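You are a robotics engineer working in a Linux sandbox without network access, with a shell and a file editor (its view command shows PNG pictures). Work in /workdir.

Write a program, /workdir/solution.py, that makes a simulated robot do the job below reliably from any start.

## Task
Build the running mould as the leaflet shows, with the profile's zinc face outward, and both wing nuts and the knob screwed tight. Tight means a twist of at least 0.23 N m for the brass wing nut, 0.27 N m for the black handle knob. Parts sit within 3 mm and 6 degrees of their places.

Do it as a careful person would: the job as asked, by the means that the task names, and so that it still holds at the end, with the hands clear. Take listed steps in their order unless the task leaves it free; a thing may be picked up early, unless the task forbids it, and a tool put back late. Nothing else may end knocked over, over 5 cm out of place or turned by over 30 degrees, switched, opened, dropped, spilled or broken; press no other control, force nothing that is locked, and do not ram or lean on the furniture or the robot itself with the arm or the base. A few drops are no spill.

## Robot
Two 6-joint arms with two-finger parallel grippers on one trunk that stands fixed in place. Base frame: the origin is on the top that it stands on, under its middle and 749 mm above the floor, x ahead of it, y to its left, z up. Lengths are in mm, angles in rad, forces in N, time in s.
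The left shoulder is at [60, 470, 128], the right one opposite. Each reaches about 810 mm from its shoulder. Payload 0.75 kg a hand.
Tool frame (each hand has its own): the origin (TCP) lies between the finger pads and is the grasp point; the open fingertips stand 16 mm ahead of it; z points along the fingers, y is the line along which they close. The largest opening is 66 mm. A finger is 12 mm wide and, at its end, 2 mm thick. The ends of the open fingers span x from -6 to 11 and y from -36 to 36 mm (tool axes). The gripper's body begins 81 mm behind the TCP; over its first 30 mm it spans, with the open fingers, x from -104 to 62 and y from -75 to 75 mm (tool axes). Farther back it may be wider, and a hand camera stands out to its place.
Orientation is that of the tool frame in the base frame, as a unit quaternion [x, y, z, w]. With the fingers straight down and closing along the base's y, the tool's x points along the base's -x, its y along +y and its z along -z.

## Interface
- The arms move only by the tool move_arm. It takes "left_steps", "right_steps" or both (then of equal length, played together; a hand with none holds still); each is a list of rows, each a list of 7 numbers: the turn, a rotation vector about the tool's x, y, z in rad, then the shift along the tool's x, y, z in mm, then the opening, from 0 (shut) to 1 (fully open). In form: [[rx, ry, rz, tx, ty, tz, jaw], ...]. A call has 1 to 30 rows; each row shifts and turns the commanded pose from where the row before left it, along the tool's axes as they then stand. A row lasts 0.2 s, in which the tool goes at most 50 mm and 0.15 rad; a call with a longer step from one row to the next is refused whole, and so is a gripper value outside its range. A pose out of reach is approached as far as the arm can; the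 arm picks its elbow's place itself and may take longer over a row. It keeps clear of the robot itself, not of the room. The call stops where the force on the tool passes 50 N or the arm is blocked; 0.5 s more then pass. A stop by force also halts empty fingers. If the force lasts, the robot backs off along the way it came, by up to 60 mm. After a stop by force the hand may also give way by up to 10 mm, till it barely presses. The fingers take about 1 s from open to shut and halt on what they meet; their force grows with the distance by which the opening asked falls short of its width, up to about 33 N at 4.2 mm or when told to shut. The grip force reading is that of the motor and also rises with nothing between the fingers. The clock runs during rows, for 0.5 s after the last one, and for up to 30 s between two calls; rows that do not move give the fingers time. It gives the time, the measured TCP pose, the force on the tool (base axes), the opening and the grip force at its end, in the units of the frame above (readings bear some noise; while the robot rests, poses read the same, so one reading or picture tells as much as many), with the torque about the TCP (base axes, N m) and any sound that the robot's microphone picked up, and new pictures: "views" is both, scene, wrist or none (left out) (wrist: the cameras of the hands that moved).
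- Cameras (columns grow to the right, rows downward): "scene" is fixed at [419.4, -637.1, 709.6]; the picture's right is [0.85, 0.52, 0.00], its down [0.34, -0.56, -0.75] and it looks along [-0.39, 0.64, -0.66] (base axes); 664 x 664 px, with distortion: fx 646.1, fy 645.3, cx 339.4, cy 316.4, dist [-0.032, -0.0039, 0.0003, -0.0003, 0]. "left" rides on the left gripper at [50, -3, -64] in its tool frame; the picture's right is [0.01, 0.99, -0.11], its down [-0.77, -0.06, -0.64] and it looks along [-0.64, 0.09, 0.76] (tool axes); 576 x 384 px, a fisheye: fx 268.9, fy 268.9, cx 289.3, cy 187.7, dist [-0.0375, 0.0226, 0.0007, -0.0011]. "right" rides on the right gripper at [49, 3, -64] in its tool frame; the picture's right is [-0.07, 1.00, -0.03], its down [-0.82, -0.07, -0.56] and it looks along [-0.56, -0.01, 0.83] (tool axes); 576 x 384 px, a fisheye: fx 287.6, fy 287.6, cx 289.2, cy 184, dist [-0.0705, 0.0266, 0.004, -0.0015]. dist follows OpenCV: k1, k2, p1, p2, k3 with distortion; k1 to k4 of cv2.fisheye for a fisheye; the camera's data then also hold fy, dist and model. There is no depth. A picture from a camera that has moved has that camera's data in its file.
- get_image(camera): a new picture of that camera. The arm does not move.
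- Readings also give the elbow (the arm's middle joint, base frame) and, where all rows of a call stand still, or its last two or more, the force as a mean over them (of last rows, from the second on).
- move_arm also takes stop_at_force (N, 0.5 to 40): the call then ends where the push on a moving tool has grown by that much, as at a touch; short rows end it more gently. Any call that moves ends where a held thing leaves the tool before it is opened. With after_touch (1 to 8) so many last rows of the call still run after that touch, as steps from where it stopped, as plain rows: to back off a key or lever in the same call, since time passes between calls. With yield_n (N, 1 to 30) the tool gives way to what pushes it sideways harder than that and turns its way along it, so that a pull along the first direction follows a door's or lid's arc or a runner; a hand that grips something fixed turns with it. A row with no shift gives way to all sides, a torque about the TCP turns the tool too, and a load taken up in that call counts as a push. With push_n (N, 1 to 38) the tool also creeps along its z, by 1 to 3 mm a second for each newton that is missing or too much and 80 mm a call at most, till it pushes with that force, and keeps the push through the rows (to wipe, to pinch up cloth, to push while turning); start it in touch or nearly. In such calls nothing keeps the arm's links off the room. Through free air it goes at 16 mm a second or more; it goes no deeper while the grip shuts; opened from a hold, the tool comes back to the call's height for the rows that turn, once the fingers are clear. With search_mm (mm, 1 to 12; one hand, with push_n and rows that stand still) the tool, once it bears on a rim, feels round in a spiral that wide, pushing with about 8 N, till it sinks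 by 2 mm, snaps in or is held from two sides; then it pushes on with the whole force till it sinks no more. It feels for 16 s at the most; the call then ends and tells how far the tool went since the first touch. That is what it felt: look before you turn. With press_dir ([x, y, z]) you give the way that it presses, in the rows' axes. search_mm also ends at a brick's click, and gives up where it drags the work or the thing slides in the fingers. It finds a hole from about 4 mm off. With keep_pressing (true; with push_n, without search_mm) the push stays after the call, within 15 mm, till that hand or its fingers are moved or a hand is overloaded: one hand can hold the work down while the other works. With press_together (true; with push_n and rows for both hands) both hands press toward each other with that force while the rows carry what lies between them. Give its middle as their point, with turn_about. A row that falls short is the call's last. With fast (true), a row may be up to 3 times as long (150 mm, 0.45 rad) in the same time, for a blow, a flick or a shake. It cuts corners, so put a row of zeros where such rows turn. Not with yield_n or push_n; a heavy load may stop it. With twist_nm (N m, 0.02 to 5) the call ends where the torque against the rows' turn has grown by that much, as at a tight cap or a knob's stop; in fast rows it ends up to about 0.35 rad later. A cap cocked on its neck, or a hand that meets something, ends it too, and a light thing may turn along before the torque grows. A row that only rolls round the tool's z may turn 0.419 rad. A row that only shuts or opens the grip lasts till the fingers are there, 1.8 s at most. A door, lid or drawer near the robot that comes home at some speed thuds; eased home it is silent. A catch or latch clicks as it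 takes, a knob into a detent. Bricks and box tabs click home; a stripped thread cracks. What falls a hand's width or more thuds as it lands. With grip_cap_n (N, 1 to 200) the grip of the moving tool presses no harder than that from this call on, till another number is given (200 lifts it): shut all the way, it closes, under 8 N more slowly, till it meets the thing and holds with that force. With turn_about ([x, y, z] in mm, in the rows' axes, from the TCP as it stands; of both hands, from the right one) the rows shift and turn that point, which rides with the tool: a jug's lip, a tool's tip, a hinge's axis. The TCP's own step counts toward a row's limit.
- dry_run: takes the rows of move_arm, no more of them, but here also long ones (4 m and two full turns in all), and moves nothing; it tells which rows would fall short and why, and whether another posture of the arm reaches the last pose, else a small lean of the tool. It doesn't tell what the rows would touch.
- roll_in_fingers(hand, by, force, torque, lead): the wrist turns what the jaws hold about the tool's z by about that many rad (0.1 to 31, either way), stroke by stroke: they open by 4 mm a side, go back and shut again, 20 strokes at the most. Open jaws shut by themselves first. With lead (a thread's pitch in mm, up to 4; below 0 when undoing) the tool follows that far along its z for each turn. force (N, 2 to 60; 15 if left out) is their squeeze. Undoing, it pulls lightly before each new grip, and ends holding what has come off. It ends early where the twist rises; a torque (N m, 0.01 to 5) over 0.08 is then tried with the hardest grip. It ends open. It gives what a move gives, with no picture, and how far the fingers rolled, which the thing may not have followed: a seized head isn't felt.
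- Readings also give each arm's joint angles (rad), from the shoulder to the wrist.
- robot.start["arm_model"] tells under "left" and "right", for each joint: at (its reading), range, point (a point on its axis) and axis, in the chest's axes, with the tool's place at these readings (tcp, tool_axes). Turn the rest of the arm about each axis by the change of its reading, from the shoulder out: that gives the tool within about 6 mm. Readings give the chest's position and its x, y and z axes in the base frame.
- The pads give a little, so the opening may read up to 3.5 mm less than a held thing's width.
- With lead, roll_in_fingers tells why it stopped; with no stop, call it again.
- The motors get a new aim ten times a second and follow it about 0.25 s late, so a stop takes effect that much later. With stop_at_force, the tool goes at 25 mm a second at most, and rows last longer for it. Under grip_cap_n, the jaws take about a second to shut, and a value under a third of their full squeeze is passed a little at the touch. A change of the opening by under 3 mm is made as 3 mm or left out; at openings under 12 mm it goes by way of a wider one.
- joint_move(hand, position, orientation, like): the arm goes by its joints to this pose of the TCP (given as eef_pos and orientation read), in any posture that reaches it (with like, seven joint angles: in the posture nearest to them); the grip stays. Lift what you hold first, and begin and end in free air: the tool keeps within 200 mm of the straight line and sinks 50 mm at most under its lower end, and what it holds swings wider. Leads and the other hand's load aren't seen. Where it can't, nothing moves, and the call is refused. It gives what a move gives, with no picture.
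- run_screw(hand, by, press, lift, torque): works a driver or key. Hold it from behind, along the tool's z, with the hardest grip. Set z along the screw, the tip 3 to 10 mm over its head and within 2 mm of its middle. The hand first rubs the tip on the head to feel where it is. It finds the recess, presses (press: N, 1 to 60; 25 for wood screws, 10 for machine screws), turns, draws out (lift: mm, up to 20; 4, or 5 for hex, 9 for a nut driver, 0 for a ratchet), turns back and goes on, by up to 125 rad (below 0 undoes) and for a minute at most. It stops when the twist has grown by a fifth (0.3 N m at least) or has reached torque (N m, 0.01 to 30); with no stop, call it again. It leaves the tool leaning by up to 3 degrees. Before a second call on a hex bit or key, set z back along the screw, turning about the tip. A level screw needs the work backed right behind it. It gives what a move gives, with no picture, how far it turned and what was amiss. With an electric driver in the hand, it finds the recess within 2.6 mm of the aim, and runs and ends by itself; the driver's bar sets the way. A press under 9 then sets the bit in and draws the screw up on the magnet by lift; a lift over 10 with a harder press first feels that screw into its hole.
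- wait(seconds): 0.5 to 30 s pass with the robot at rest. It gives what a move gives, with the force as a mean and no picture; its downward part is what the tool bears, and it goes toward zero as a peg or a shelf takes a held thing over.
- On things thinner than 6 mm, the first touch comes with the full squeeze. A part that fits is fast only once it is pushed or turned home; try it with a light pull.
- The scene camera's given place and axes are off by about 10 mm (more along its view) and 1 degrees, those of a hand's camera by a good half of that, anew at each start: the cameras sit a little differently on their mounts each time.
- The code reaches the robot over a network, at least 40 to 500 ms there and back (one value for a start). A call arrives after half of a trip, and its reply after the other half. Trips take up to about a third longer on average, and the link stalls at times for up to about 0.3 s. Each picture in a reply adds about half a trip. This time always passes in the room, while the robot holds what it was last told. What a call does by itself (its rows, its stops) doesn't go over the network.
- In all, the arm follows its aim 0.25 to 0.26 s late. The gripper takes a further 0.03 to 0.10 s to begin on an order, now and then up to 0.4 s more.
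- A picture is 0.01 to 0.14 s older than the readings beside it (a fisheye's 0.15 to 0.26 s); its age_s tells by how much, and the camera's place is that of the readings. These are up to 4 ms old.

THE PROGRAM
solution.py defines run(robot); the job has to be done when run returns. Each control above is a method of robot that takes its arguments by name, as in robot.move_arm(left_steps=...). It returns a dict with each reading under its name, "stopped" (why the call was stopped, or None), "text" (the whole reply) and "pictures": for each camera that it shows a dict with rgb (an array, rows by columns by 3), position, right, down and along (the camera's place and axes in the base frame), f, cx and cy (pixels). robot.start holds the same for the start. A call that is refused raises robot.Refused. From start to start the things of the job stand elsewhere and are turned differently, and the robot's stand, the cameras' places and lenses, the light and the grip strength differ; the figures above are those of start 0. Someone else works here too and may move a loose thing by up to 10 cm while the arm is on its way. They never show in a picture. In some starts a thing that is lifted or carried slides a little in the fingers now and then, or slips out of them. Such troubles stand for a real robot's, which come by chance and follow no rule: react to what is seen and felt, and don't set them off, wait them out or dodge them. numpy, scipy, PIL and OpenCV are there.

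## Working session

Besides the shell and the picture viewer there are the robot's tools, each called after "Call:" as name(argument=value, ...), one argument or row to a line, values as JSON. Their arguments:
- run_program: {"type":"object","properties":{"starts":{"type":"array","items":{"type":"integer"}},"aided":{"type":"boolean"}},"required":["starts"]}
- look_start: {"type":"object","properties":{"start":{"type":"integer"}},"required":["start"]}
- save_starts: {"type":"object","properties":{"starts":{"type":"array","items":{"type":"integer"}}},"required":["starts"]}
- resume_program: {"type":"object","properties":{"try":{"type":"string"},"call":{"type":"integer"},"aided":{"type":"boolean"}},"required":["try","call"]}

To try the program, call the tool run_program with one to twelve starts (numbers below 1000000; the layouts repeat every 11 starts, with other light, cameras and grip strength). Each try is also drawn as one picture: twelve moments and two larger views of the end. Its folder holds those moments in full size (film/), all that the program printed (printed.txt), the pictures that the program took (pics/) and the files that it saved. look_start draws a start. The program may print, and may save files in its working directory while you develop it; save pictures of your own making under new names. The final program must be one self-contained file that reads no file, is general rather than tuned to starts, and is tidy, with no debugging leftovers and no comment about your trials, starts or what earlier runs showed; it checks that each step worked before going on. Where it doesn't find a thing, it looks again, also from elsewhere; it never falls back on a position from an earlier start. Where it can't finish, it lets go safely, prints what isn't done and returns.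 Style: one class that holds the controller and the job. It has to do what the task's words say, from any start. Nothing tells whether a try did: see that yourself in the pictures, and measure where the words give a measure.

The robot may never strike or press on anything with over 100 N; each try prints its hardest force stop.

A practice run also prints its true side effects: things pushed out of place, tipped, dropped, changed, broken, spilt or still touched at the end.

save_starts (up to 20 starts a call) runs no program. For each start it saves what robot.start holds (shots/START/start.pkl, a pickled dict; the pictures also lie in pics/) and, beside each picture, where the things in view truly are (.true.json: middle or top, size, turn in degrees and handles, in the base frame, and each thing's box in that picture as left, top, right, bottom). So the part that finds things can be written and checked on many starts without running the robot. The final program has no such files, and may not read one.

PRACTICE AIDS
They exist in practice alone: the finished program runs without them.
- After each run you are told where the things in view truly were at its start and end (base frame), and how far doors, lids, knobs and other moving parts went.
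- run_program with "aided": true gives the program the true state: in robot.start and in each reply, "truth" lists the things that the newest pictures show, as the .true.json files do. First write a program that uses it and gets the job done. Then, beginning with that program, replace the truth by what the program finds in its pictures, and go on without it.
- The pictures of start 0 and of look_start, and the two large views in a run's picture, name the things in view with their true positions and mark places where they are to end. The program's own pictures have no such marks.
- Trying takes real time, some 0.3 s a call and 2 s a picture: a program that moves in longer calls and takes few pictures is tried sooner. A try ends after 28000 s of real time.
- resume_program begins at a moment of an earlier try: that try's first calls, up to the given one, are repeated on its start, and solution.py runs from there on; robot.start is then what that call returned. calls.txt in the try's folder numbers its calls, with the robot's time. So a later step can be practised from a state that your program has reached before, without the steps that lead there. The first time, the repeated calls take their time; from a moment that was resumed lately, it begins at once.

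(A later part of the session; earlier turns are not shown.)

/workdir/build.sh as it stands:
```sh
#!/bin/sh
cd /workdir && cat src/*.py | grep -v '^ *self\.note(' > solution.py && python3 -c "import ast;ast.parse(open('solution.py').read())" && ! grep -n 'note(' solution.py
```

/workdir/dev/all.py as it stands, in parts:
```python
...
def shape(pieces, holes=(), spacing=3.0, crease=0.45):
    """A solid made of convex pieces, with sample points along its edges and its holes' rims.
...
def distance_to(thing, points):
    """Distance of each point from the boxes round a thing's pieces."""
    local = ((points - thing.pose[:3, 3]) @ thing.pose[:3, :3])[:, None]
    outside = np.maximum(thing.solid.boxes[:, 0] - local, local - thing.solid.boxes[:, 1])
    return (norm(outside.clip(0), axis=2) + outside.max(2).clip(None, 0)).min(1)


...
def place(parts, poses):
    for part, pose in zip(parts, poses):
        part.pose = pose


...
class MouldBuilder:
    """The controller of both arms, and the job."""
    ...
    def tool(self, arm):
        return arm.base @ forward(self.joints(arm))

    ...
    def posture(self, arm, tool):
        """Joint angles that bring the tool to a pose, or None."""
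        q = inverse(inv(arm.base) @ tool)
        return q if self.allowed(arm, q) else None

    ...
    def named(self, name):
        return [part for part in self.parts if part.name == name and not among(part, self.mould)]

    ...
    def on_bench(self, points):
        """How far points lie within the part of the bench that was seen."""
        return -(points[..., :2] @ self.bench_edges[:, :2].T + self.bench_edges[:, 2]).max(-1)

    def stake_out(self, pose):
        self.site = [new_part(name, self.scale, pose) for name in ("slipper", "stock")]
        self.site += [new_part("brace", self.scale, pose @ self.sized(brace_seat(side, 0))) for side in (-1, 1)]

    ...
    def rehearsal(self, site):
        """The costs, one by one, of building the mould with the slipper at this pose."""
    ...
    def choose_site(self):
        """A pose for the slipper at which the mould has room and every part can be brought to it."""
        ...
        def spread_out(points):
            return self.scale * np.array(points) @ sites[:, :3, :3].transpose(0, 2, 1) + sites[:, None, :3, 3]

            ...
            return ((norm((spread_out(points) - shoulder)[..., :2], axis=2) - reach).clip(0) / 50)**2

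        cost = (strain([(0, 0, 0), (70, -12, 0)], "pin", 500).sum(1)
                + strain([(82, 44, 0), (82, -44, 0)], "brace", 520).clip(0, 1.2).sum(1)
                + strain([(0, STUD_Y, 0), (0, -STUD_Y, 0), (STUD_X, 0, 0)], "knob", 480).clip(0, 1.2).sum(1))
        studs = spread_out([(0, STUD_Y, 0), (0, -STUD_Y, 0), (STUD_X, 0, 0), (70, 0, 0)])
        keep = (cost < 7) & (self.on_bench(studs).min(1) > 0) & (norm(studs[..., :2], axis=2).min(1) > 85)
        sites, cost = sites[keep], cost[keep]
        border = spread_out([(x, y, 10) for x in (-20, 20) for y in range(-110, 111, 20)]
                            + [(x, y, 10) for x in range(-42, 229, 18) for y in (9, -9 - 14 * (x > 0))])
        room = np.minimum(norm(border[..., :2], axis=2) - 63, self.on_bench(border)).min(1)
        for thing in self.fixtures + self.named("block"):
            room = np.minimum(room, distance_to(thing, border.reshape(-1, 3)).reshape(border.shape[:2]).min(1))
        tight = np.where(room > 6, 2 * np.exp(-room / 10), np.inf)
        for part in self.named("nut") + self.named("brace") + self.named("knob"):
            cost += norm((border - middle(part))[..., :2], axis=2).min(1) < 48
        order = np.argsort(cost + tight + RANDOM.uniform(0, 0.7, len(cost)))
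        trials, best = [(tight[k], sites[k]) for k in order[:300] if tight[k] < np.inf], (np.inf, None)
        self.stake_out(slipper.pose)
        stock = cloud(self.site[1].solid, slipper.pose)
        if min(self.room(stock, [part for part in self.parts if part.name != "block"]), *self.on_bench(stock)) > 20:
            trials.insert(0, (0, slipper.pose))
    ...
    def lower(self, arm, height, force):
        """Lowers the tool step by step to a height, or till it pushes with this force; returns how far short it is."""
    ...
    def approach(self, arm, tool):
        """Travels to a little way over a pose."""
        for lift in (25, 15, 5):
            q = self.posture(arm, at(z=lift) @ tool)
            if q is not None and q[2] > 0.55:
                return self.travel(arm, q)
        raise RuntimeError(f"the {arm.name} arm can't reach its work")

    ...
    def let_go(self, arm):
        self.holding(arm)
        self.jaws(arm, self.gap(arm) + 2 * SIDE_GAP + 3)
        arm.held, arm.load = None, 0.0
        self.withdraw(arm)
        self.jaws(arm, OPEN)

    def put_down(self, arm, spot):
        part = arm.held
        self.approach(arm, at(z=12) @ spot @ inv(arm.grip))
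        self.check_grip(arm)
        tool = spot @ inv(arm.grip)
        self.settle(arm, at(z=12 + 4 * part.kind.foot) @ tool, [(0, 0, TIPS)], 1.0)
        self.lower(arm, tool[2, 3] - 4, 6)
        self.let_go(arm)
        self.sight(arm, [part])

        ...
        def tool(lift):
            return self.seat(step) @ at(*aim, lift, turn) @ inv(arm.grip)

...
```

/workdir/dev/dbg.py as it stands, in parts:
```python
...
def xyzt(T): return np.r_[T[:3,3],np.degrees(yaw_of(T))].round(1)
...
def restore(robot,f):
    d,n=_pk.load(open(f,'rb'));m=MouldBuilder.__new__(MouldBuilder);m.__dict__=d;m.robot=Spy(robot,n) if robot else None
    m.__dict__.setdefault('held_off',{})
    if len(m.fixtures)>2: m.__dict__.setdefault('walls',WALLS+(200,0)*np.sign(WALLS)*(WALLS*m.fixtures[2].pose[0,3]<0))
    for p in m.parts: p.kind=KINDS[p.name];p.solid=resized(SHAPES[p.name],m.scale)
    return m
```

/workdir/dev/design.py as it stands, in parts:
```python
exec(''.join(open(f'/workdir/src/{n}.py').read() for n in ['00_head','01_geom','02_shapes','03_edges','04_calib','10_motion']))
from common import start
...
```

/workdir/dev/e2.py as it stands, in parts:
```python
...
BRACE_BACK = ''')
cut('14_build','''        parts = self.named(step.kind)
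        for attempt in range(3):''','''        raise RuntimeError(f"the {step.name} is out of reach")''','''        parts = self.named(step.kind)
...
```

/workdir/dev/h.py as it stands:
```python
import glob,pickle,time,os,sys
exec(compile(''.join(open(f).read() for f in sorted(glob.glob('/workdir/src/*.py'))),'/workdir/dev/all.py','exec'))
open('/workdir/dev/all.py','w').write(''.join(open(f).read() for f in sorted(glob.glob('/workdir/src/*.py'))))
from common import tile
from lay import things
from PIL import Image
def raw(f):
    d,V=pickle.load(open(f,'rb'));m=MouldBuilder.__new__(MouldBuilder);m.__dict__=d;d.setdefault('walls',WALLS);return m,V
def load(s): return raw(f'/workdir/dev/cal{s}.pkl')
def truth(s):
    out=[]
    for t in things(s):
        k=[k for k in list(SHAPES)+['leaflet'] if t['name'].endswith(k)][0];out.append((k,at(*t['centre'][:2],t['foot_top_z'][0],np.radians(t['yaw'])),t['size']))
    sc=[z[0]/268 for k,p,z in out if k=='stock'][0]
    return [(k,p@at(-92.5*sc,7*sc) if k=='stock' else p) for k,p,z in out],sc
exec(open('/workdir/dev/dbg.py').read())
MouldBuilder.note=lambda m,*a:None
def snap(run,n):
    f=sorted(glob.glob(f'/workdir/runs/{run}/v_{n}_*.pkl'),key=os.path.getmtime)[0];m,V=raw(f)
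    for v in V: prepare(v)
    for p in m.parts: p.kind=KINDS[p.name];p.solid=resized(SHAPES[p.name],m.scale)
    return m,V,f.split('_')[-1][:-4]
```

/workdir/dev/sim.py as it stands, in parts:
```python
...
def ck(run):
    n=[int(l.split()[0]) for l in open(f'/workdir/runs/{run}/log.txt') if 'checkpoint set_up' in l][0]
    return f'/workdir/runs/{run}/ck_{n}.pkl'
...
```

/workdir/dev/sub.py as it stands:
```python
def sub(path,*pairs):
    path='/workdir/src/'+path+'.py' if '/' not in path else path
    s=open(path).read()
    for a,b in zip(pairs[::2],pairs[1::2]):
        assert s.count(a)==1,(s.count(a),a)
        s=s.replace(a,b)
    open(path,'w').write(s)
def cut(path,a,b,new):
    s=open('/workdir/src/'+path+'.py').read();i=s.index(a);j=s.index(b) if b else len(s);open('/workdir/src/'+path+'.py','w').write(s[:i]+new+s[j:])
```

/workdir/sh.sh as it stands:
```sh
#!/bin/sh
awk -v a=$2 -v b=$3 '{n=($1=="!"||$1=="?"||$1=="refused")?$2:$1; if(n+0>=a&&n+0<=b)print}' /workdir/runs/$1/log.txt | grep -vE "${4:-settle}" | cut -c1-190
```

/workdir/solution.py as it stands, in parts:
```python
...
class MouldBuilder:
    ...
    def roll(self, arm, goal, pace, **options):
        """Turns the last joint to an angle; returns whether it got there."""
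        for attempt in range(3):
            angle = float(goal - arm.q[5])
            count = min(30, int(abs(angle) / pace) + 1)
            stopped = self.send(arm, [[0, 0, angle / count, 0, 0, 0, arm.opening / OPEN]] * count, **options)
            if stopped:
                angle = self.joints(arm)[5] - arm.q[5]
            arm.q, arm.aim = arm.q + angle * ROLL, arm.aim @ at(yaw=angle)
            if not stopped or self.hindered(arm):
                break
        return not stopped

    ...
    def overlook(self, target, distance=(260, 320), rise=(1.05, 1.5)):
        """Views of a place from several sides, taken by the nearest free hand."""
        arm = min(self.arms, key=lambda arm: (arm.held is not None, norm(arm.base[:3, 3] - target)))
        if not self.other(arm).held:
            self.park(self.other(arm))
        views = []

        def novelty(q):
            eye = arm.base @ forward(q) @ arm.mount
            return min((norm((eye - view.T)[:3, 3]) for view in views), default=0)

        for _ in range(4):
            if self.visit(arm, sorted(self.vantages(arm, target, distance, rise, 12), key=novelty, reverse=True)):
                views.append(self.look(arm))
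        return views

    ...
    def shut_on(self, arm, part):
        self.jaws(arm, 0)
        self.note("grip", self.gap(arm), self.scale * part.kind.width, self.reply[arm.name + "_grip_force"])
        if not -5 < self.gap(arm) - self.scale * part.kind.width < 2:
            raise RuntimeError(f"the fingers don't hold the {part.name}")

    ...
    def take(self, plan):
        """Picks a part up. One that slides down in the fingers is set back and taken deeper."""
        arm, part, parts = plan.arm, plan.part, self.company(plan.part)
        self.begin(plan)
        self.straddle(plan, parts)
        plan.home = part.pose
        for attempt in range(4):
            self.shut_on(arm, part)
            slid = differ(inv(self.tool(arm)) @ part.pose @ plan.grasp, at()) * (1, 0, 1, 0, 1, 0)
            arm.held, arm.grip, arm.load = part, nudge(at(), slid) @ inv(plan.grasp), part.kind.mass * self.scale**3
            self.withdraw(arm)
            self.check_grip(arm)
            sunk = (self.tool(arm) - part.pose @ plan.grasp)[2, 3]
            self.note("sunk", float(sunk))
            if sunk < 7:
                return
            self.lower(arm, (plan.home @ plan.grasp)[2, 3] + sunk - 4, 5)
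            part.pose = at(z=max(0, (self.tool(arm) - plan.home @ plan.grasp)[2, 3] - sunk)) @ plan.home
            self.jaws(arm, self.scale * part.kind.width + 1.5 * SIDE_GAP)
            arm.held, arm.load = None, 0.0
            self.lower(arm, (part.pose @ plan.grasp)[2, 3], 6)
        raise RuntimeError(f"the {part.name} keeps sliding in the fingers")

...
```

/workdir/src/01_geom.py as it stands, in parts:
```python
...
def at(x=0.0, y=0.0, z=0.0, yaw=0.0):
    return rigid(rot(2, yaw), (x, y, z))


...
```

View /workdir/dev/a.png

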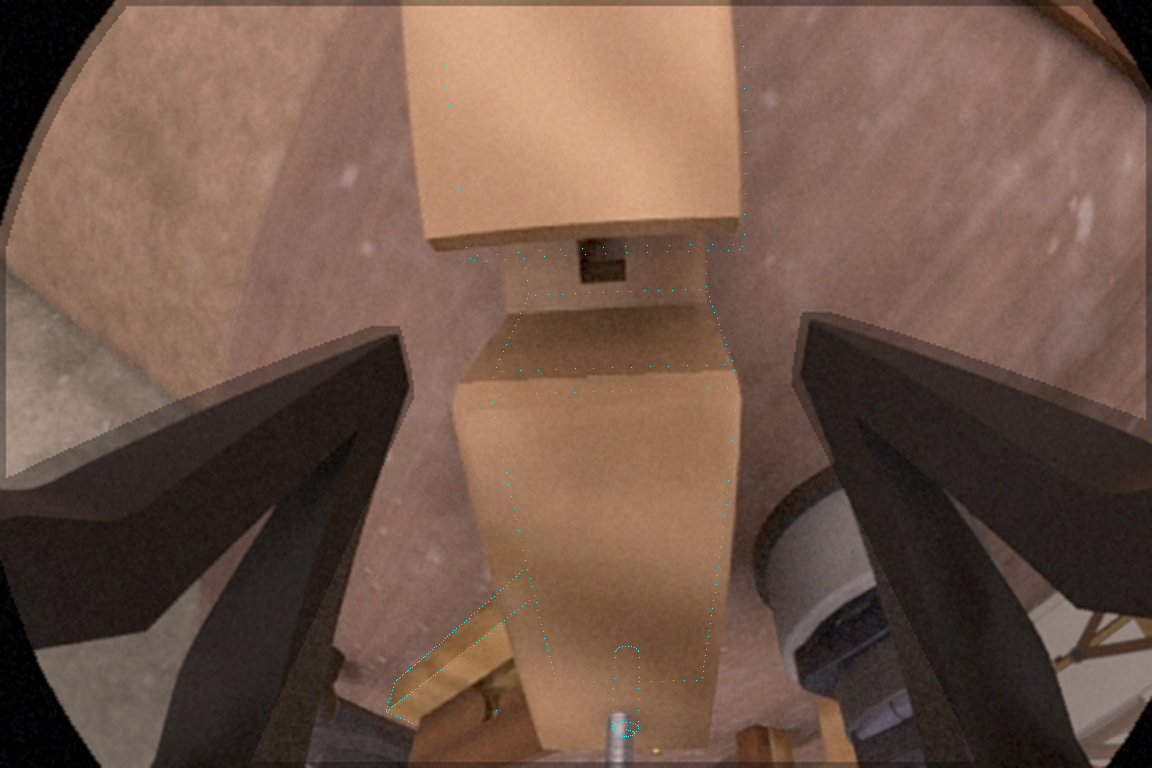

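```bash
cd /workdir/dev && grep -n "^LOW\|^HIGH\|REACH" ../src/01_geom.py; ../sh.sh 047_start82 269 345 'lower|follow' | head -30; python3 - <<'E'
from sub import *
sub('12_plan','''        border = spread_out([(x, y, 10) for x in (-20, 20) for y in range(-110, 111, 20)]
                            + [(x, y, 10) for x in range(-42, 229, 18) for y in (9, -9 - 14 * (x > 0))])
        room = np.minimum(norm(border[..., :2], axis=2) - 63, self.on_bench(border)).min(1)
        for thing in self.fixtures + self.named("block"):
            room = np.minimum(room, distance_to(thing, border.reshape(-1, 3)).reshape(border.shape[:2]).min(1))
''','''        ends = list(product((-10, 0, 10), (-110, 110), (10,)))
        border = spread_out([(x, y, 10) for x in (-20, 20) for y in range(-110, 111, 10)] + ends
                            + [(x, y, 10) for x in range(-42, 229, 10) for y in (9, -9, -9 - 14 * (x > 0))])
        room = norm(border[..., :2], axis=2).min(1) - 63
        for points in border.transpose(1, 0, 2):
            gaps = [distance_to(thing, points) for thing in self.fixtures + self.named("block")]
            room = np.min([room, self.on_bench(points), *gaps], 0)
''')
sub('13_hand','''        for lift in (25, 15, 5):
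            q = self.posture(arm, at(z=lift) @ tool)
            if q is not None and q[2] > 0.55:
''','''        for lift, bend in ((25, 0.55), (15, 0.55), (5, 0)):
            q = self.posture(arm, at(z=lift) @ tool)
            if q is not None and q[2] > bend:
''','''        self.lower(arm, tool[2, 3] - 4, 6)
        self.let_go(arm)
''','''        if self.lower(arm, tool[2, 3] - 4, 6) > 12:
            raise RuntimeError(f"the {part.name} doesn't get down to the bench")
        self.let_go(arm)
''')
E
cd ..; python3 - <<'E'
import glob,re
# how short were the put_down descents in earlier runs?
out=[]
for f in glob.glob('/workdir/runs/04[1-7]_*/log.txt')+glob.glob('/workdir/runs/03[78]_*/log.txt'):
    L=open(f).read().split('\n');state=0;last=None
    for l in L:
        w=l.split()
        if len(w)<2: continue
        if w[1]=='take': state=1;name=w[2];last=None
        elif w[1] in('watcher','off'): state=0
        elif state and w[1]=='lower': last=float(w[4].rstrip(']'))
        elif state and w[1]=='follow' and last is not None: out.append((last,name,f.split('/')[3]));state=0
print(len(out),sorted(out)[-12:])
E
cat dev/sim.py | head -40; cat dev/syn.py
```

```text
94:REACH = 600.0                                            # from the shoulder to the wrist
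95:LOW = np.array([-3.0, -1.75, 0.4, -2.2, 0.3, -3.0])
96:HIGH = np.array([3.0, 1.18, 3.0, 2.2, 2.15, 3.0])
  277 settle [-0.1 0.8] [1.3 5.7 -2.9 5.1] 3.60
  281 settle [0.4 0.6] [0.6 4.5 3.8 2.5] 2.60
  283 settle [-0.3 0.1] [-0.0 -0.9 0.6 2.6] 4.10
  295 grip 37.20 37.31 33.30
  298 sunk -1.71
  298 take slipper None right tilt 0.00 0.00
  302 TRUE slipper [230.0, -60.0, 91.0] yaw -170.00 tilt 0
  304 settle [-1.6 -1.3] [-2.2 -9.5 1.0 1.0] -1.40
  306 settle [0.4 0.1] [-0.7 4.8 -0.7 0.9] -0.80
  315 == checkpoint slipper t 465.50 cpu 140
  324 settle [0.1 -0.0] [0.2 3.2 -3.1 2.5] 2.80
  328 settle [0.4 0.7] [-0.4 4.3 2.0 2.6] 2.80
  330 settle [-0.1 0.2] [0.4 0.3 -0.3 2.7] 3.70
  340 grip 16.50 16.79 33.00
  343 TRUE stock [-41.0, 232.0, 96.0] yaw 113.00 tilt 0
  343 sunk 0.19
  343 take stock None left tilt 0.00 0.78
70 [(4.8, 'slipper', '037_start50'), (4.8, 'slipper', '041_start68'), (4.9, 'nut', '046_start72'), (4.9, 'slipper', '041_start67'), (5.0, 'nut', '038_start55'), (5.0, 'nut', '046_start72'), (5.0, 'slipper', '038_start57'), (5.1, 'nut', '047_start77'), (5.4, 'nut', '041_start66'), (5.4, 'slipper', '037_start46'), (7.3, 'slipper', '038_start60'), (17.1, 'slipper', '047_start77')]
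"""offline planning test: run build() with teleports from a set_up checkpoint"""
from h import *
import re
def ck(run):
    n=[int(l.split()[0]) for l in open(f'/workdir/runs/{run}/log.txt') if 'checkpoint set_up' in l][0]
    return f'/workdir/runs/{run}/ck_{n}.pkl'
def show(pl,mark=''): return '%s%s:%s%.1f/%d'%(mark,pl.part.name[:3],pl.arm.name[0],pl.cost,round(np.degrees(np.arccos(-pl.grasp[2,2]))))
def meets(self,arm,q):
    T=forward(q);r=norm(T[:2,3]);u=unit(T[:2,3]);lean=-(T[:2,2]@u)
    radial=abs(T[:2,1]@u)
    if abs(T[1,3])<141+abs(T[1,1])*0 and -215<T[0,3]<110 and T[2,3]<-105 and abs(T[1,1])>.5: return True
    return r<(150+25*radial)-170*max(0,lean)
MouldBuilder.meets_base=meets
def simulate(m,jit=None):
    out=[]
    def take(pl): jit and jit(m,pl);m.errand=pl;pl.home=pl.part.pose;out.append(show(pl))
    def put(arm,spot): p=m.errand.part;p.pose=spot@at(*RANDOM.normal(size=2),0,RANDOM.normal()*.01);p.pose=at_rest(p,m.bench,m.scale);out[-1]='*'+out[-1]
    def drag(pl): pl.part.pose=pl.seat;out.append(show(pl,'~'))
    def draw_in(pl): pl.part.pose=pl.part.pose@at(y=pl.grasp[1,3]);out.append(show(pl,'>'))
    m.draw_in=draw_in
    def set_on(st):
        m.fetch(st);m.errand.part.pose=m.errand.seat@at(z=-st.release);return m.errand.part
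    def screw(st,p):
        pl=m.plan_screwing(st,p)
        if not pl: raise RuntimeError('noscrew')
        out.append('(%s%.1f)'%(pl.arm.name[0],pl.cost))
    m.take,m.put_down,m.drag,m.set_on,m.screw,m.lock_square=take,put,drag,set_on,screw,screw
    try:
        while len(m.mould)<=len(STEPS):
            m.advance()
            if len(m.mould)==1: out.append(str(xyzt(m.mould[0].pose)[[0,1,3]].round().astype(int)))
    except RuntimeError as e: out.append('FAIL '+str(e))
    return ' '.join(out)
if __name__=='__main__':
  for run in sys.argv[1:]:
    run=os.path.basename(run)
    m=restore(None,ck(run));m.errand=None;m.site=[]
    for a in m.arms: a.mishaps=[]
    t=time.time();r=simulate(m);s=int(run.split('start')[1]);print(s,s%11,'%.2f'%m.scale,'%.0fs'%(time.time()-t),r,flush=True)
"""synthetic layouts for the planning sim"""
from sim import *
A={'block':(83,200,92,25,27,13),'b1':(41,-322,182,65,20,9),'b2':(100,-236,184,50,18,11),'knob':(162,314,0,50,45,0),
   'n1':(172,68,88,40,45,22),'n2':(226,175,94,25,36,24),'slipper':(70,-133,94,33,22,11),'stock':(-73,202,98,45,33,13)}
B={'block':(222,-140,-82,70,27,14),'b1':(190,340,5,50,15,12),'b2':(133,264,6,50,18,11),'knob':(53,-291,0,50,35,0),
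   'n1':(43,-95,-105,35,30,22),'n2':(28,-188,-84,55,30,28),'slipper':(167,155,-94,30,22,11),'stock':(240,-253,-90,60,33,25)}
def make(seed):
    R=np.random.default_rng(seed);s=44+R.integers(11);typ=B if s%11 in(2,4,10) else A
    m=restore(None,ck(f'037_start{s}'));m.errand=None;m.site=[]
    for a in m.arms: a.mishaps=[]
    P={p.name:p for p in m.parts};P['b1'],P['b2']=m.named('brace');P['n1'],P['n2']=m.named('nut')
    rel={k:inv(P['block'].pose)@P[k].pose for k in('pin','plate')}
    if (rel['plate'][0,3]<0): rel={k:at(yaw=np.pi)@v for k,v in rel.items()}
    while True:
        for p in m.parts: p.pose=AWAY
        for k in('slipper','stock','block','b1','b2','n1','n2','knob'):
            for _ in range(200):
                x,y,a=np.array(typ[k][:3])+R.uniform(-1.75,1.75,3)*typ[k][3:];p=P[k]
                if typ is B and k in('stock','block') and R.random()<.2: a+=180
                p.pose=at(x,y,m.bench,np.radians(a))@(at(-92.5*m.scale,7*m.scale) if k=='stock' else at())
                c=np.hstack([carry(p.pose,p.solid.points[::3]),np.zeros((len(p.solid.points[::3]),1))])
                if m.room(c,[p])>(22 if k[0] in 'nk' else 15) and m.on_bench(c).min()>0 and abs(c[:,1]).max()<(400 if k=='knob' else 385): break
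            else: break
            if k=='block':
                for q in rel: P[q].pose=p.pose@rel[q]
        else: return m
def plot(m,W,o,site=True):
    px=lambda p:(o-.5*np.array(p)[...,1::-1]).astype(np.int32)
    def dr(t,c):
        for b in t.solid.boxes: cv2.polylines(W,[cv2.convexHull(px(carry(t.pose,box(*b.T))))],True,c)
    for t in m.parts+m.fixtures[:2]: dr(t,(0,0,0))
    for t in m.site: dr(t,(0,160,0))
    cv2.circle(W,px([0,0,0]),26,(0,0,255))
if __name__=='__main__':
    for seed in eval(sys.argv[1]):
        m=make(seed);t=time.time();r=simulate(m);print(seed,'%.2f'%m.scale,'%.0fs'%(time.time()-t),r,flush=True)
```

```bash
cd /workdir && grep -c "doesn't get down" src/13_hand.py && cd dev && (OMP_NUM_THREADS=1 python3 sim.py 047_start{77,78,79,80,81,82} > s1.txt 2>&1 & OMP_NUM_THREADS=1 python3 sim.py 047_start{83,84,85,86,87} > s2.txt 2>&1; wait); cut -c1-220 s1.txt s2.txt
```

```text
1
77 0 1.05 32s *nut:l1.0/0 *sli:r0.0/0 [ 216  -32 -162] sto:l0.2/0 pin:l0.1/0 pla:l0.2/0 bra:r0.2/0 >bra:r0.0/0 bra:r0.0/0 nut:l0.1/0 (l0.3) nut:l0.8/20 (r0.5) kno:l0.4/10 (r7.2)
78 1 0.97 24s *nut:r0.0/0 *sli:r0.0/0 [ 157 -105   59] sto:l0.0/0 pin:r0.1/0 pla:l0.0/0 bra:r0.2/0 bra:r0.2/0 nut:r0.3/10 (r1.8) nut:l0.1/0 (l1.0) kno:l0.0/0 (l0.5)
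79 2 1.01 24s *sli:l0.1/0 [304 -29 161] sto:r0.0/0 pin:r0.0/0 pla:r0.0/0 bra:l0.2/0 bra:l0.2/0 nut:r0.6/20 (l0.4) nut:r0.1/0 (r0.3) kno:r0.0/0 (l0.4)
80 3 0.98 27s *sli:r0.0/0 [186 -60 131] sto:l0.0/0 pin:l0.3/10 pla:l0.0/0 bra:r0.2/0 bra:r0.0/0 nut:l0.1/0 (l0.4) nut:l0.6/20 (r0.3) kno:l0.0/0 (l1.0)
81 4 0.94 34s *sli:l0.0/0 [200  31 -50] sto:r0.0/0 pin:r0.1/0 pla:r0.0/0 bra:l0.2/0 bra:l0.3/0 nut:r0.1/0 (r0.4) nut:r0.6/20 (l0.4) kno:r0.0/0 (r0.5)
82 5 0.93 34s *sli:r0.0/0 [ 230  -57 -170] sto:l0.6/0 pin:l0.3/10 pla:l0.2/0 bra:r0.2/0 bra:r0.0/0 nut:l0.1/0 (l0.4) nut:r0.4/10 (r0.5) kno:l0.3/10 (r0.7)
83 6 1.03 24s *sli:r0.0/0 [ 169  -61 -151] sto:l1.1/20 pin:l0.3/10 pla:l1.0/20 bra:r0.3/0 >bra:r0.3/10 bra:r0.2/0 nut:l0.1/0 (l0.7) nut:r0.1/0 (r0.3) kno:l0.8/30 (r0.7)
84 7 1.00 30s *sli:r0.0/0 [ 201   14 -140] sto:l0.0/0 pin:l0.0/0 pla:l0.1/0 bra:r0.2/0 >bra:r1.0/20 bra:r1.0/20 nut:l0.1/0 (l0.3) nut:l0.3/10 (r0.3) kno:l0.5/10 (r0.6)
85 8 0.96 46s *nut:l0.0/0 *sli:r0.0/0 [ 185    0 -140] sto:l0.1/0 pin:l0.0/0 pla:l0.1/0 bra:r0.2/0 >bra:r0.8/0 bra:r0.5/0 nut:l0.1/0 (l0.5) nut:l0.3/10 (r0.3) kno:l0.6/20 (r0.6)
86 9 0.99 25s *sli:r0.0/0 [ 185  -29 -150] sto:l0.6/10 pin:l0.1/0 pla:l0.5/10 bra:r0.2/0 bra:r0.0/0 nut:l0.1/0 (l0.4) nut:l0.6/20 (r0.3) kno:l0.6/20 (r0.7)
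87 10 1.00 17s *sli:l0.0/0 [202  42 -80] sto:r0.0/0 pin:l0.1/0 pla:r0.0/0 bra:l0.2/0 bra:l0.2/0 nut:r0.1/0 (r0.7) nut:l0.4/0 (l1.6) kno:r0.0/0 (r0.4)
```

```bash
cd /workdir && ./build.sh; awk 'length>120{print FNR": "length}' solution.py; wc solution.py; grep -n "open(\|pickle\|import \|print(" solution.py; python3 - <<'E'
import ast,builtins
src=open('/workdir/solution.py').read();t=ast.parse(src)
# unused names / undefined names
loads={n.id for n in ast.walk(t) if isinstance(n,ast.Name) and isinstance(n.ctx,ast.Load)}|{n.attr for n in ast.walk(t) if isinstance(n,ast.Attribute) and isinstance(n.ctx,ast.Load)}
defs={n.name for n in ast.walk(t) if isinstance(n,(ast.FunctionDef,ast.ClassDef))}
stores={n.id for n in ast.walk(t) if isinstance(n,ast.Name) and isinstance(n.ctx,ast.Store)}
args={n.arg for n in ast.walk(t) if isinstance(n,ast.arg)}
imps={(a.asname or a.name) for n in ast.walk(t) if isinstance(n,(ast.Import,ast.ImportFrom)) for a in n.names}
print('unused',(defs|stores|imps)-loads)
print('undefined',{n.id for n in ast.walk(t) if isinstance(n,ast.Name)}-defs-stores-args-imps-set(dir(builtins)))
for f in ast.walk(t):
    if isinstance(f,ast.FunctionDef):
        s={n.id for n in ast.walk(f) if isinstance(n,ast.Name) and isinstance(n.ctx,ast.Store)}|{a.arg for a in f.args.args}
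        l={n.id for n in ast.walk(f) if isinstance(n,ast.Name) and isinstance(n.ctx,ast.Load)}
        if s-l-{'_','self'} and 'locals' not in l: print(f.name,s-l-{'_','self'})
E
```

```text
  2036  12655 103783 solution.py
7:from contextlib import suppress
8:from itertools import islice, product
9:from types import SimpleNamespace as Record
11:import cv2
12:import numpy as np
13:from numpy.linalg import inv, norm
14:from scipy.spatial import ConvexHull
15:from scipy.spatial.distance import cdist
16:from scipy.spatial.transform import Rotation
2026:                print(f"Mishap: {fault}.")
2032:        print(f"Not done: {', '.join(undone)}." if undone else "The running mould is built and screwed tight.")
unused {'_', 'run', '__init__'}
undefined set()
roll {'attempt'}
take {'attempt'}
square_up {'attempt'}
fetch {'attempt'}
```

```bash
cd /workdir/dev && cat > t5.py <<'E'
from sim import *
m=restore(None,ck(sys.argv[1]));m.errand=None;m.site=[]
sites=[]
f=MouldBuilder.rehearse
def g(self,site,limit):
    r=f(self,site,limit+2);sites.append((r,site,r<limit+2));return r
MouldBuilder.rehearse=g
s=m.choose_site();print(xyzt(s),len(sites))
for r,site,ok in sorted([x for x in sites if x[2]],key=first)[:8]:
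    poses=[p.pose for p in m.parts];m.stake_out(site)
    print(round(r,1),xyzt(site),np.array(list(m.rehearsal(site))).round(1));place(m.parts,poses);m.mould=[]
E
time OMP_NUM_THREADS=1 python3 t5.py 047_start77; grep -h "screwing" ../runs/047_*/log.txt ../runs/045*/log.txt | awk '{print $4}' | sort -n | tail -8 | tr '\n' ' '
```

```text
[ 215.   -30.    -9.4 -160. ] 82
10.9 [ 185.   -60.    -9.4 -140. ] [1.1 1.5 1.1 0.  1.  0.8 1.  0.  0.1 0.4 2.1 0.3 1.  0.4]
11.3 [ 215.   -30.    -9.4 -160. ] [1.1 1.5 0.2 0.1 0.2 0.4 1.  0.  0.1 0.3 4.  0.1 0.5 0.5 1.2]
11.5 [ 155.  -105.    -9.4   70. ] [1.1 1.  1.5 0.  0.1 0.1 0.4 1.  0.  1.1 1.9 0.8 2.2 0.  0.4]
11.7 [ 215.   -45.    -9.4 -160. ] [1.1 1.5 0.7 0.1 0.7 0.4 1.  0.  0.1 0.3 4.  0.1 0.5 0.5 0.6]
12.2 [ 185.   -60.    -9.4 -150. ] [1.1 1.5 1.1 0.1 0.9 0.4 1.  0.  0.1 0.3 4.  0.1 0.3 0.8 0.5]
12.3 [ 230.   -60.    -9.4 -170. ] [1.1 1.5 1.2 0.1 0.5 0.4 1.  0.  0.4 0.3 4.  0.1 0.5 0.5 0.8]
12.4 [ 200.   -60.    -9.4 -150. ] [1.1 1.5 1.3 0.1 1.  0.4 1.  0.  0.1 0.3 4.  0.1 0.3 0.8 0.4]
12.5 [155.  -30.   -9.4 -60. ] [1.1 1.5 0.6 0.  1.  0.3 1.  0.  0.3 3.1 0.1 1.5 1.4 0.5]
1.18 1.41 1.42 1.44 1.50 1.50 1.77 3.87 
real	0m35.725s
user	0m35.609s
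sys	0m0.099s
```

```bash
cd /workdir/dev && python3 - <<'E'
from sub import *
sub('10_motion','''        for attempt in range(3):
            angle = float''','''        for _ in range(3):
            angle = float''')
sub('13_hand','''        for attempt in range(4):
            self.shut_on(arm, part)''','''        for _ in range(4):
            self.shut_on(arm, part)''','''        for attempt in range(3):
            skew = self.skew(nut)''','''        for _ in range(3):
            skew = self.skew(nut)''')
sub('14_build','''        for attempt in range(4):
            if plan := cheapest''','''        for _ in range(4):
            if plan := cheapest''')
E
cd .. && ./build.sh; cp solution.py plain_048.py; md5sum solution.py; tail -8 solution.py
```

```text
6b05506db209e52447e28c6a16690ea2  solution.py
            with suppress(*faults):
                action()
        undone = (["slipper"] + [step.name for step in STEPS])[len(self.mould):]
        print(f"Not done: {', '.join(undone)}." if undone else "The running mould is built and screwed tight.")


def run(robot):
    MouldBuilder(robot).build()
```

Call:
run_program(
  starts=[88,89,90,91,92,93,94,95,96,97,98],
)

```text
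start 88: the program ran to its end; ended at 2020 s after 1515 calls; force stops 0; side effects: none; picture: runs/048_start88/film.png
truly, at the start (base frame, mm): slotted beech slipper middle [87.0, -123.0, 54.0], turned 97.0 degrees; notched pine stock middle [-130.0, 235.0, 54.0], turned 95.0 degrees; zinc profile plate middle [94.0, 183.0, 51.0], turned -91.0 degrees; dark wooden brace middle [77.0, -234.0, -3.0], turned -155.0 degrees; dark wooden brace middle [-25.0, -332.0, -3.0], turned -179.0 degrees; brass wing nut middle [145.0, 43.0, 1.0], turned 103.0 degrees; brass wing nut middle [235.0, 116.0, 1.0], turned 95.0 degrees; black handle knob middle [168.0, 293.0, 20.0], turned 81.0 degrees; slotted wooden block middle [93.0, 168.0, 3.0], turned 89.0 degrees
truly, at the end (base frame, mm): slotted beech slipper middle [214.0, -37.0, 54.0], turned -153.0 degrees; notched pine stock middle [125.0, -74.0, 54.0], turned -153.0 degrees; zinc profile plate middle [97.0, -83.0, 51.0], turned -153.0 degrees; red-headed locking pin middle [215.0, -37.0, 58.0], turned 104.0 degrees; dark wooden brace middle [115.0, -35.0, 86.0], turned -125.0 degrees; dark wooden brace middle [158.0, -117.0, 99.0], turned -1.0 degrees; brass wing nut middle [256.0, -119.0, 115.0], turned -127.0 degrees; brass wing nut middle [172.0, 46.0, 103.0], turned 172.0 degrees; black handle knob middle [60.0, -116.0, 134.0], turned -103.0 degrees
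The running mould is built and screwed tight.

start 89: the program ran to its end; ended at 2372 s after 1570 calls; force stops 0; side effects: none; picture: runs/048_start89/film.png
truly, at the start (base frame, mm): slotted beech slipper middle [15.0, -126.0, 52.0], turned 92.0 degrees; notched pine stock middle [-11.0, 195.0, 53.0], turned 84.0 degrees; zinc profile plate middle [118.0, 172.0, 49.0], turned -91.0 degrees; red-headed locking pin middle [116.0, 65.0, 34.0], turned -92.0 degrees; dark wooden brace middle [31.0, -229.0, 0.0], turned 169.0 degrees; dark wooden brace middle [-10.0, -311.0, 0.0], turned -164.0 degrees; brass wing nut middle [188.0, -3.0, 3.0], turned 103.0 degrees; brass wing nut middle [236.0, 223.0, 3.0], turned 90.0 degrees; black handle knob middle [183.0, 315.0, 21.0], turned 42.0 degrees; slotted wooden block middle [118.0, 157.0, 6.0], turned 89.0 degrees
truly, at the end (base frame, mm): slotted beech slipper middle [212.0, -63.0, 52.0], turned -171.0 degrees; notched pine stock middle [123.0, -70.0, 53.0], turned -172.0 degrees; zinc profile plate middle [96.0, -69.0, 49.0], turned -172.0 degrees; red-headed locking pin middle [212.0, -63.0, 56.0], turned 126.0 degrees; dark wooden brace middle [128.0, -33.0, 82.0], turned 37.0 degrees; dark wooden brace middle [140.0, -117.0, 94.0], turned -19.0 degrees; brass wing nut middle [225.0, -147.0, 109.0], turned 61.0 degrees; brass wing nut middle [199.0, 21.0, 97.0], turned 60.0 degrees; black handle knob middle [54.0, -87.0, 126.0], turned 39.0 degrees
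The running mould is built and screwed tight.

start 90: the program ran to its end; ended at 2222 s after 1507 calls; force stops 0; side effects: none; picture: runs/048_start90/film.png
truly, at the start (base frame, mm): slotted beech slipper middle [142.0, 180.0, 57.0], turned -88.0 degrees; notched pine stock middle [113.0, -113.0, 58.0], turned -83.0 degrees; zinc profile plate middle [266.0, -283.0, 54.0], turned 93.0 degrees; red-headed locking pin middle [260.0, -174.0, 38.0], turned -9.0 degrees; dark wooden brace middle [149.0, 270.0, 3.0], turned 1.0 degrees; dark wooden brace middle [84.0, 320.0, 3.0], turned 3.0 degrees; brass wing nut middle [53.0, -82.0, 7.0], turned -100.0 degrees; brass wing nut middle [-18.0, -173.0, 7.0], turned -55.0 degrees; black handle knob middle [7.0, -293.0, 25.0], turned -83.0 degrees; leaflet middle [402.0, 23.0, 130.0], turned -87.0 degrees; slotted wooden block middle [265.0, -268.0, 9.0], turned -87.0 degrees
truly, at the end (base frame, mm): slotted beech slipper middle [231.0, -54.0, 57.0], turned 150.0 degrees; notched pine stock middle [155.0, -3.0, 58.0], turned 150.0 degrees; zinc profile plate middle [133.0, 15.0, 54.0], turned 150.0 degrees; red-headed locking pin middle [231.0, -55.0, 61.0], turned 140.0 degrees; dark wooden brace middle [182.0, 25.0, 88.0], turned -2.0 degrees; dark wooden brace middle [139.0, -52.0, 100.0], turned 122.0 degrees; brass wing nut middle [187.0, -130.0, 116.0], turned -51.0 degrees; brass wing nut middle [275.0, 22.0, 104.0], turned -50.0 degrees; black handle knob middle [88.0, 27.0, 134.0], turned -27.0 degrees; slotted wooden block middle [261.0, -269.0, 9.0], turned -88.0 degrees
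Mishap: the brace has slipped out of the fingers.
Mishap: the brace isn't where it should be.
The running mould is built and screwed tight.

start 91: the program ran to its end; ended at 2164 s after 1282 calls; force stops 0; side effects: none; picture: runs/048_start91/film.png
truly, at the start (base frame, mm): slotted beech slipper middle [112.0, -106.0, 56.0], turned 81.0 degrees; notched pine stock middle [-120.0, 204.0, 57.0], turned 87.0 degrees; zinc profile plate middle [109.0, 236.0, 53.0], turned -84.0 degrees; red-headed locking pin middle [120.0, 129.0, 38.0], turned -104.0 degrees; dark wooden brace middle [136.0, -224.0, 3.0], turned -180.0 degrees; dark wooden brace middle [173.0, -287.0, 3.0], turned -169.0 degrees; brass wing nut middle [193.0, 87.0, 7.0], turned 86.0 degrees; brass wing nut middle [234.0, 170.0, 7.0], turned 65.0 degrees; black handle knob middle [173.0, 357.0, 25.0], turned 136.0 degrees; slotted wooden block middle [110.0, 222.0, 9.0], turned 96.0 degrees
truly, at the end (base frame, mm): slotted beech slipper middle [212.0, -65.0, 56.0], turned 138.0 degrees; notched pine stock middle [149.0, -1.0, 57.0], turned 138.0 degrees; zinc profile plate middle [132.0, 21.0, 53.0], turned 138.0 degrees; red-headed locking pin middle [212.0, -66.0, 60.0], turned -86.0 degrees; dark wooden brace middle [181.0, 19.0, 87.0], turned -13.0 degrees; dark wooden brace middle [123.0, -44.0, 99.0], turned -70.0 degrees; brass wing nut middle [155.0, -130.0, 114.0], turned 3.0 degrees; brass wing nut middle [270.0, -1.0, 102.0], turned 59.0 degrees; black handle knob middle [91.0, 41.0, 131.0], turned 141.0 degrees
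The running mould is built and screwed tight.

start 92: the program ran to its end; ended at 2180 s after 1276 calls; force stops 0; side effects: none; picture: runs/048_start92/film.png
truly, at the start (base frame, mm): slotted beech slipper middle [168.0, 153.0, 54.0], turned -107.0 degrees; notched pine stock middle [142.0, -214.0, 54.0], turned 107.0 degrees; zinc profile plate middle [224.0, -156.0, 51.0], turned -68.0 degrees; red-headed locking pin middle [262.0, -252.0, 36.0], turned 147.0 degrees; dark wooden brace middle [158.0, 271.0, 3.0], turned 12.0 degrees; dark wooden brace middle [149.0, 342.0, 3.0], turned 11.0 degrees; brass wing nut middle [10.0, -106.0, 6.0], turned -115.0 degrees; brass wing nut middle [-3.0, -208.0, 6.0], turned -81.0 degrees; black handle knob middle [38.0, -285.0, 23.0], turned -61.0 degrees; leaflet middle [453.0, 197.0, 128.0], turned -98.0 degrees; slotted wooden block middle [229.0, -169.0, 9.0], turned 112.0 degrees
truly, at the end (base frame, mm): slotted beech slipper middle [213.0, 31.0, 54.0], turned -51.0 degrees; notched pine stock middle [262.0, -40.0, 54.0], turned -51.0 degrees; zinc profile plate middle [275.0, -64.0, 51.0], turned -51.0 degrees; red-headed locking pin middle [213.0, 32.0, 58.0], turned -174.0 degrees; dark wooden brace middle [230.0, -55.0, 83.0], turned -23.0 degrees; dark wooden brace middle [294.0, -3.0, 94.0], turned 101.0 degrees; brass wing nut middle [277.0, 83.0, 109.0], turned -46.0 degrees; brass wing nut middle [148.0, -21.0, 98.0], turned -132.0 degrees; black handle knob middle [311.0, -89.0, 126.0], turned -101.0 degrees; leaflet middle [453.0, 197.0, 128.0], turned -98.0 degrees
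The running mould is built and screwed tight.

start 93: the program ran to its end; ended at 3074 s after 1668 calls; force stops 0; side effects: none; picture: runs/048_start93/film.png
truly, at the start (base frame, mm): slotted beech slipper middle [97.0, -110.0, 52.0], turned 81.0 degrees; notched pine stock middle [-41.0, 232.0, 52.0], turned 113.0 degrees; zinc profile plate middle [54.0, 195.0, 49.0], turned -80.0 degrees; red-headed locking pin middle [71.0, 94.0, 34.0], turned -55.0 degrees; dark wooden brace middle [145.0, -205.0, 1.0], turned -174.0 degrees; dark wooden brace middle [-42.0, -332.0, 1.0], turned 166.0 degrees; brass wing nut middle [90.0, 45.0, 5.0], turned 44.0 degrees; brass wing nut middle [254.0, 150.0, 5.0], turned 95.0 degrees; black handle knob middle [115.0, 212.0, 21.0], turned 73.0 degrees; slotted wooden block middle [57.0, 181.0, 7.0], turned 100.0 degrees
truly, at the end (base frame, mm): slotted beech slipper middle [226.0, -61.0, 52.0], turned -175.0 degrees; notched pine stock middle [141.0, -62.0, 52.0], turned -175.0 degrees; zinc profile plate middle [115.0, -59.0, 49.0], turned -175.0 degrees; red-headed locking pin middle [227.0, -61.0, 55.0], turned -49.0 degrees; dark wooden brace middle [154.0, -109.0, 92.0], turned -23.0 degrees; dark wooden brace middle [146.0, -28.0, 81.0], turned 33.0 degrees; brass wing nut middle [233.0, -143.0, 106.0], turned 118.0 degrees; brass wing nut middle [220.0, 21.0, 95.0], turned 176.0 degrees; black handle knob middle [73.0, -74.0, 123.0], turned 45.0 degrees
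Mishap: the right arm was stopped on its way.
Mishap: the brace isn't where it should be.
The running mould is built and screwed tight.

start 94: the program ran to its end; ended at 2442 s after 2114 calls; force stops 0; side effects: none; picture: runs/048_start94/film.png
truly, at the start (base frame, mm): slotted beech slipper middle [53.0, -131.0, 57.0], turned 110.0 degrees; notched pine stock middle [-66.0, 218.0, 57.0], turned 115.0 degrees; zinc profile plate middle [81.0, 233.0, 54.0], turned -98.0 degrees; red-headed locking pin middle [66.0, 120.0, 37.0], turned 62.0 degrees; dark wooden brace middle [51.0, -254.0, 1.0], turned -179.0 degrees; dark wooden brace middle [-3.0, -334.0, 1.0], turned -179.0 degrees; brass wing nut middle [214.0, 46.0, 5.0], turned 91.0 degrees; brass wing nut middle [192.0, 183.0, 5.0], turned 71.0 degrees; black handle knob middle [239.0, 321.0, 23.0], turned 120.0 degrees; slotted wooden block middle [79.0, 218.0, 7.0], turned 82.0 degrees
truly, at the end (base frame, mm): slotted beech slipper middle [185.0, 12.0, 57.0], turned -141.0 degrees; notched pine stock middle [107.0, -42.0, 57.0], turned -141.0 degrees; zinc profile plate middle [82.0, -56.0, 54.0], turned -141.0 degrees; red-headed locking pin middle [186.0, 12.0, 61.0], turned -86.0 degrees; dark wooden brace middle [92.0, -6.0, 89.0], turned -113.0 degrees; dark wooden brace middle [148.0, -77.0, 101.0], turned 11.0 degrees; brass wing nut middle [243.0, -58.0, 117.0], turned -121.0 degrees; brass wing nut middle [128.0, 83.0, 105.0], turned -153.0 degrees; black handle knob middle [53.0, -94.0, 136.0], turned 60.0 degrees
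Mishap: the pin has slipped out of the fingers.
Mishap: the right arm finds no free way.
Mishap: the brace isn't where it should be.
The running mould is built and screwed tight.

start 95: the program ran to its end; ended at 1827 s after 1613 calls; force stops 0; side effects: none; picture: runs/048_start95/film.png
truly, at the start (base frame, mm): slotted beech slipper middle [55.0, -169.0, 55.0], turned 79.0 degrees; notched pine stock middle [-29.0, 215.0, 55.0], turned 115.0 degrees; zinc profile plate middle [97.0, 247.0, 52.0], turned -86.0 degrees; red-headed locking pin middle [105.0, 137.0, 36.0], turned 16.0 degrees; dark wooden brace middle [173.0, -238.0, 1.0], turned -178.0 degrees; dark wooden brace middle [42.0, -347.0, 1.0], turned -170.0 degrees; brass wing nut middle [208.0, 123.0, 4.0], turned 100.0 degrees; brass wing nut middle [244.0, 166.0, 4.0], turned 130.0 degrees; black handle knob middle [187.0, 300.0, 22.0], turned 95.0 degrees; slotted wooden block middle [98.0, 232.0, 7.0], turned 94.0 degrees
truly, at the end (base frame, mm): slotted beech slipper middle [198.0, 15.0, 55.0], turned -140.0 degrees; notched pine stock middle [124.0, -40.0, 55.0], turned -140.0 degrees; zinc profile plate middle [98.0, -54.0, 52.0], turned -140.0 degrees; red-headed locking pin middle [199.0, 15.0, 59.0], turned -125.0 degrees; dark wooden brace middle [107.0, -5.0, 86.0], turned -111.0 degrees; dark wooden brace middle [165.0, -73.0, 98.0], turned 12.0 degrees; brass wing nut middle [255.0, -52.0, 114.0], turned -40.0 degrees; brass wing nut middle [141.0, 82.0, 101.0], turned 78.0 degrees; black handle knob middle [72.0, -92.0, 132.0], turned -7.0 degrees
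The running mould is built and screwed tight.

start 96: the program ran to its end; ended at 2887 s after 1651 calls; force stops 0; side effects: none; picture: runs/048_start96/film.png
truly, at the start (base frame, mm): slotted beech slipper middle [99.0, -156.0, 54.0], turned 94.0 degrees; notched pine stock middle [-124.0, 128.0, 55.0], turned 93.0 degrees; zinc profile plate middle [58.0, 217.0, 52.0], turned -66.0 degrees; red-headed locking pin middle [101.0, 120.0, 36.0], turned 1.0 degrees; dark wooden brace middle [95.0, -257.0, 2.0], turned -178.0 degrees; dark wooden brace middle [89.0, -332.0, 2.0], turned 179.0 degrees; brass wing nut middle [154.0, 80.0, 6.0], turned 99.0 degrees; brass wing nut middle [205.0, 173.0, 6.0], turned 72.0 degrees; black handle knob middle [72.0, 337.0, 23.0], turned 68.0 degrees; slotted wooden block middle [64.0, 204.0, 8.0], turned 114.0 degrees
truly, at the end (base frame, mm): slotted beech slipper middle [182.0, -2.0, 54.0], turned -141.0 degrees; notched pine stock middle [109.0, -52.0, 55.0], turned -142.0 degrees; zinc profile plate middle [85.0, -65.0, 52.0], turned -142.0 degrees; red-headed locking pin middle [183.0, -2.0, 58.0], turned -141.0 degrees; dark wooden brace middle [94.0, -19.0, 84.0], turned -113.0 degrees; dark wooden brace middle [147.0, -85.0, 96.0], turned -169.0 degrees; brass wing nut middle [236.0, -68.0, 111.0], turned 61.0 degrees; brass wing nut middle [129.0, 64.0, 99.0], turned -148.0 degrees; black handle knob middle [58.0, -101.0, 128.0], turned 130.0 degrees
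Mishap: the knob doesn't go in.
The running mould is built and screwed tight.

start 97: the program ran to its end; ended at 2275 s after 1329 calls; force stops 0; side effects: none; picture: runs/048_start97/film.png
truly, at the start (base frame, mm): slotted beech slipper middle [38.0, -144.0, 58.0], turned 103.0 degrees; notched pine stock middle [-65.0, 192.0, 59.0], turned 94.0 degrees; zinc profile plate middle [52.0, 234.0, 55.0], turned -110.0 degrees; red-headed locking pin middle [15.0, 132.0, 40.0], turned -169.0 degrees; dark wooden brace middle [94.0, -247.0, 5.0], turned -168.0 degrees; dark wooden brace middle [104.0, -304.0, 5.0], turned -177.0 degrees; brass wing nut middle [185.0, 125.0, 8.0], turned 75.0 degrees; brass wing nut middle [207.0, 219.0, 8.0], turned 127.0 degrees; black handle knob middle [161.0, 377.0, 26.0], turned 91.0 degrees; slotted wooden block middle [47.0, 220.0, 11.0], turned 70.0 degrees
truly, at the end (base frame, mm): slotted beech slipper middle [183.0, 15.0, 58.0], turned -141.0 degrees; notched pine stock middle [108.0, -38.0, 59.0], turned -141.0 degrees; zinc profile plate middle [83.0, -51.0, 55.0], turned -141.0 degrees; red-headed locking pin middle [183.0, 14.0, 62.0], turned 50.0 degrees; dark wooden brace middle [148.0, -70.0, 101.0], turned 11.0 degrees; dark wooden brace middle [93.0, -3.0, 89.0], turned -113.0 degrees; brass wing nut middle [238.0, -53.0, 116.0], turned 106.0 degrees; brass wing nut middle [128.0, 82.0, 104.0], turned -105.0 degrees; black handle knob middle [56.0, -88.0, 134.0], turned 149.0 degrees
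The running mould is built and screwed tight.

start 98: the program ran to its end; ended at 1999 s after 1311 calls; force stops 0; side effects: none; picture: runs/048_start98/film.png
truly, at the start (base frame, mm): slotted beech slipper middle [190.0, 134.0, 59.0], turned -88.0 degrees; notched pine stock middle [210.0, -280.0, 60.0], turned -71.0 degrees; zinc profile plate middle [299.0, -130.0, 56.0], turned 96.0 degrees; red-headed locking pin middle [287.0, -21.0, 41.0], turned -84.0 degrees; dark wooden brace middle [75.0, 245.0, 6.0], turned 11.0 degrees; dark wooden brace middle [234.0, 351.0, 6.0], turned 15.0 degrees; brass wing nut middle [106.0, -183.0, 9.0], turned -116.0 degrees; brass wing nut middle [67.0, -98.0, 9.0], turned -103.0 degrees; black handle knob middle [113.0, -295.0, 27.0], turned -41.0 degrees; slotted wooden block middle [298.0, -115.0, 12.0], turned -84.0 degrees; leaflet middle [445.0, 41.0, 129.0], turned -78.0 degrees
truly, at the end (base frame, mm): slotted beech slipper middle [200.0, 2.0, 59.0], turned 139.0 degrees; notched pine stock middle [135.0, 68.0, 60.0], turned 139.0 degrees; zinc profile plate middle [117.0, 89.0, 56.0], turned 139.0 degrees; red-headed locking pin middle [200.0, 2.0, 63.0], turned 57.0 degrees; dark wooden brace middle [109.0, 23.0, 102.0], turned -69.0 degrees; dark wooden brace middle [166.0, 90.0, 90.0], turned -13.0 degrees; brass wing nut middle [143.0, -64.0, 118.0], turned 39.0 degrees; brass wing nut middle [258.0, 68.0, 106.0], turned 37.0 degrees; black handle knob middle [76.0, 110.0, 136.0], turned -36.0 degrees
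The running mould is built and screwed tight.
```

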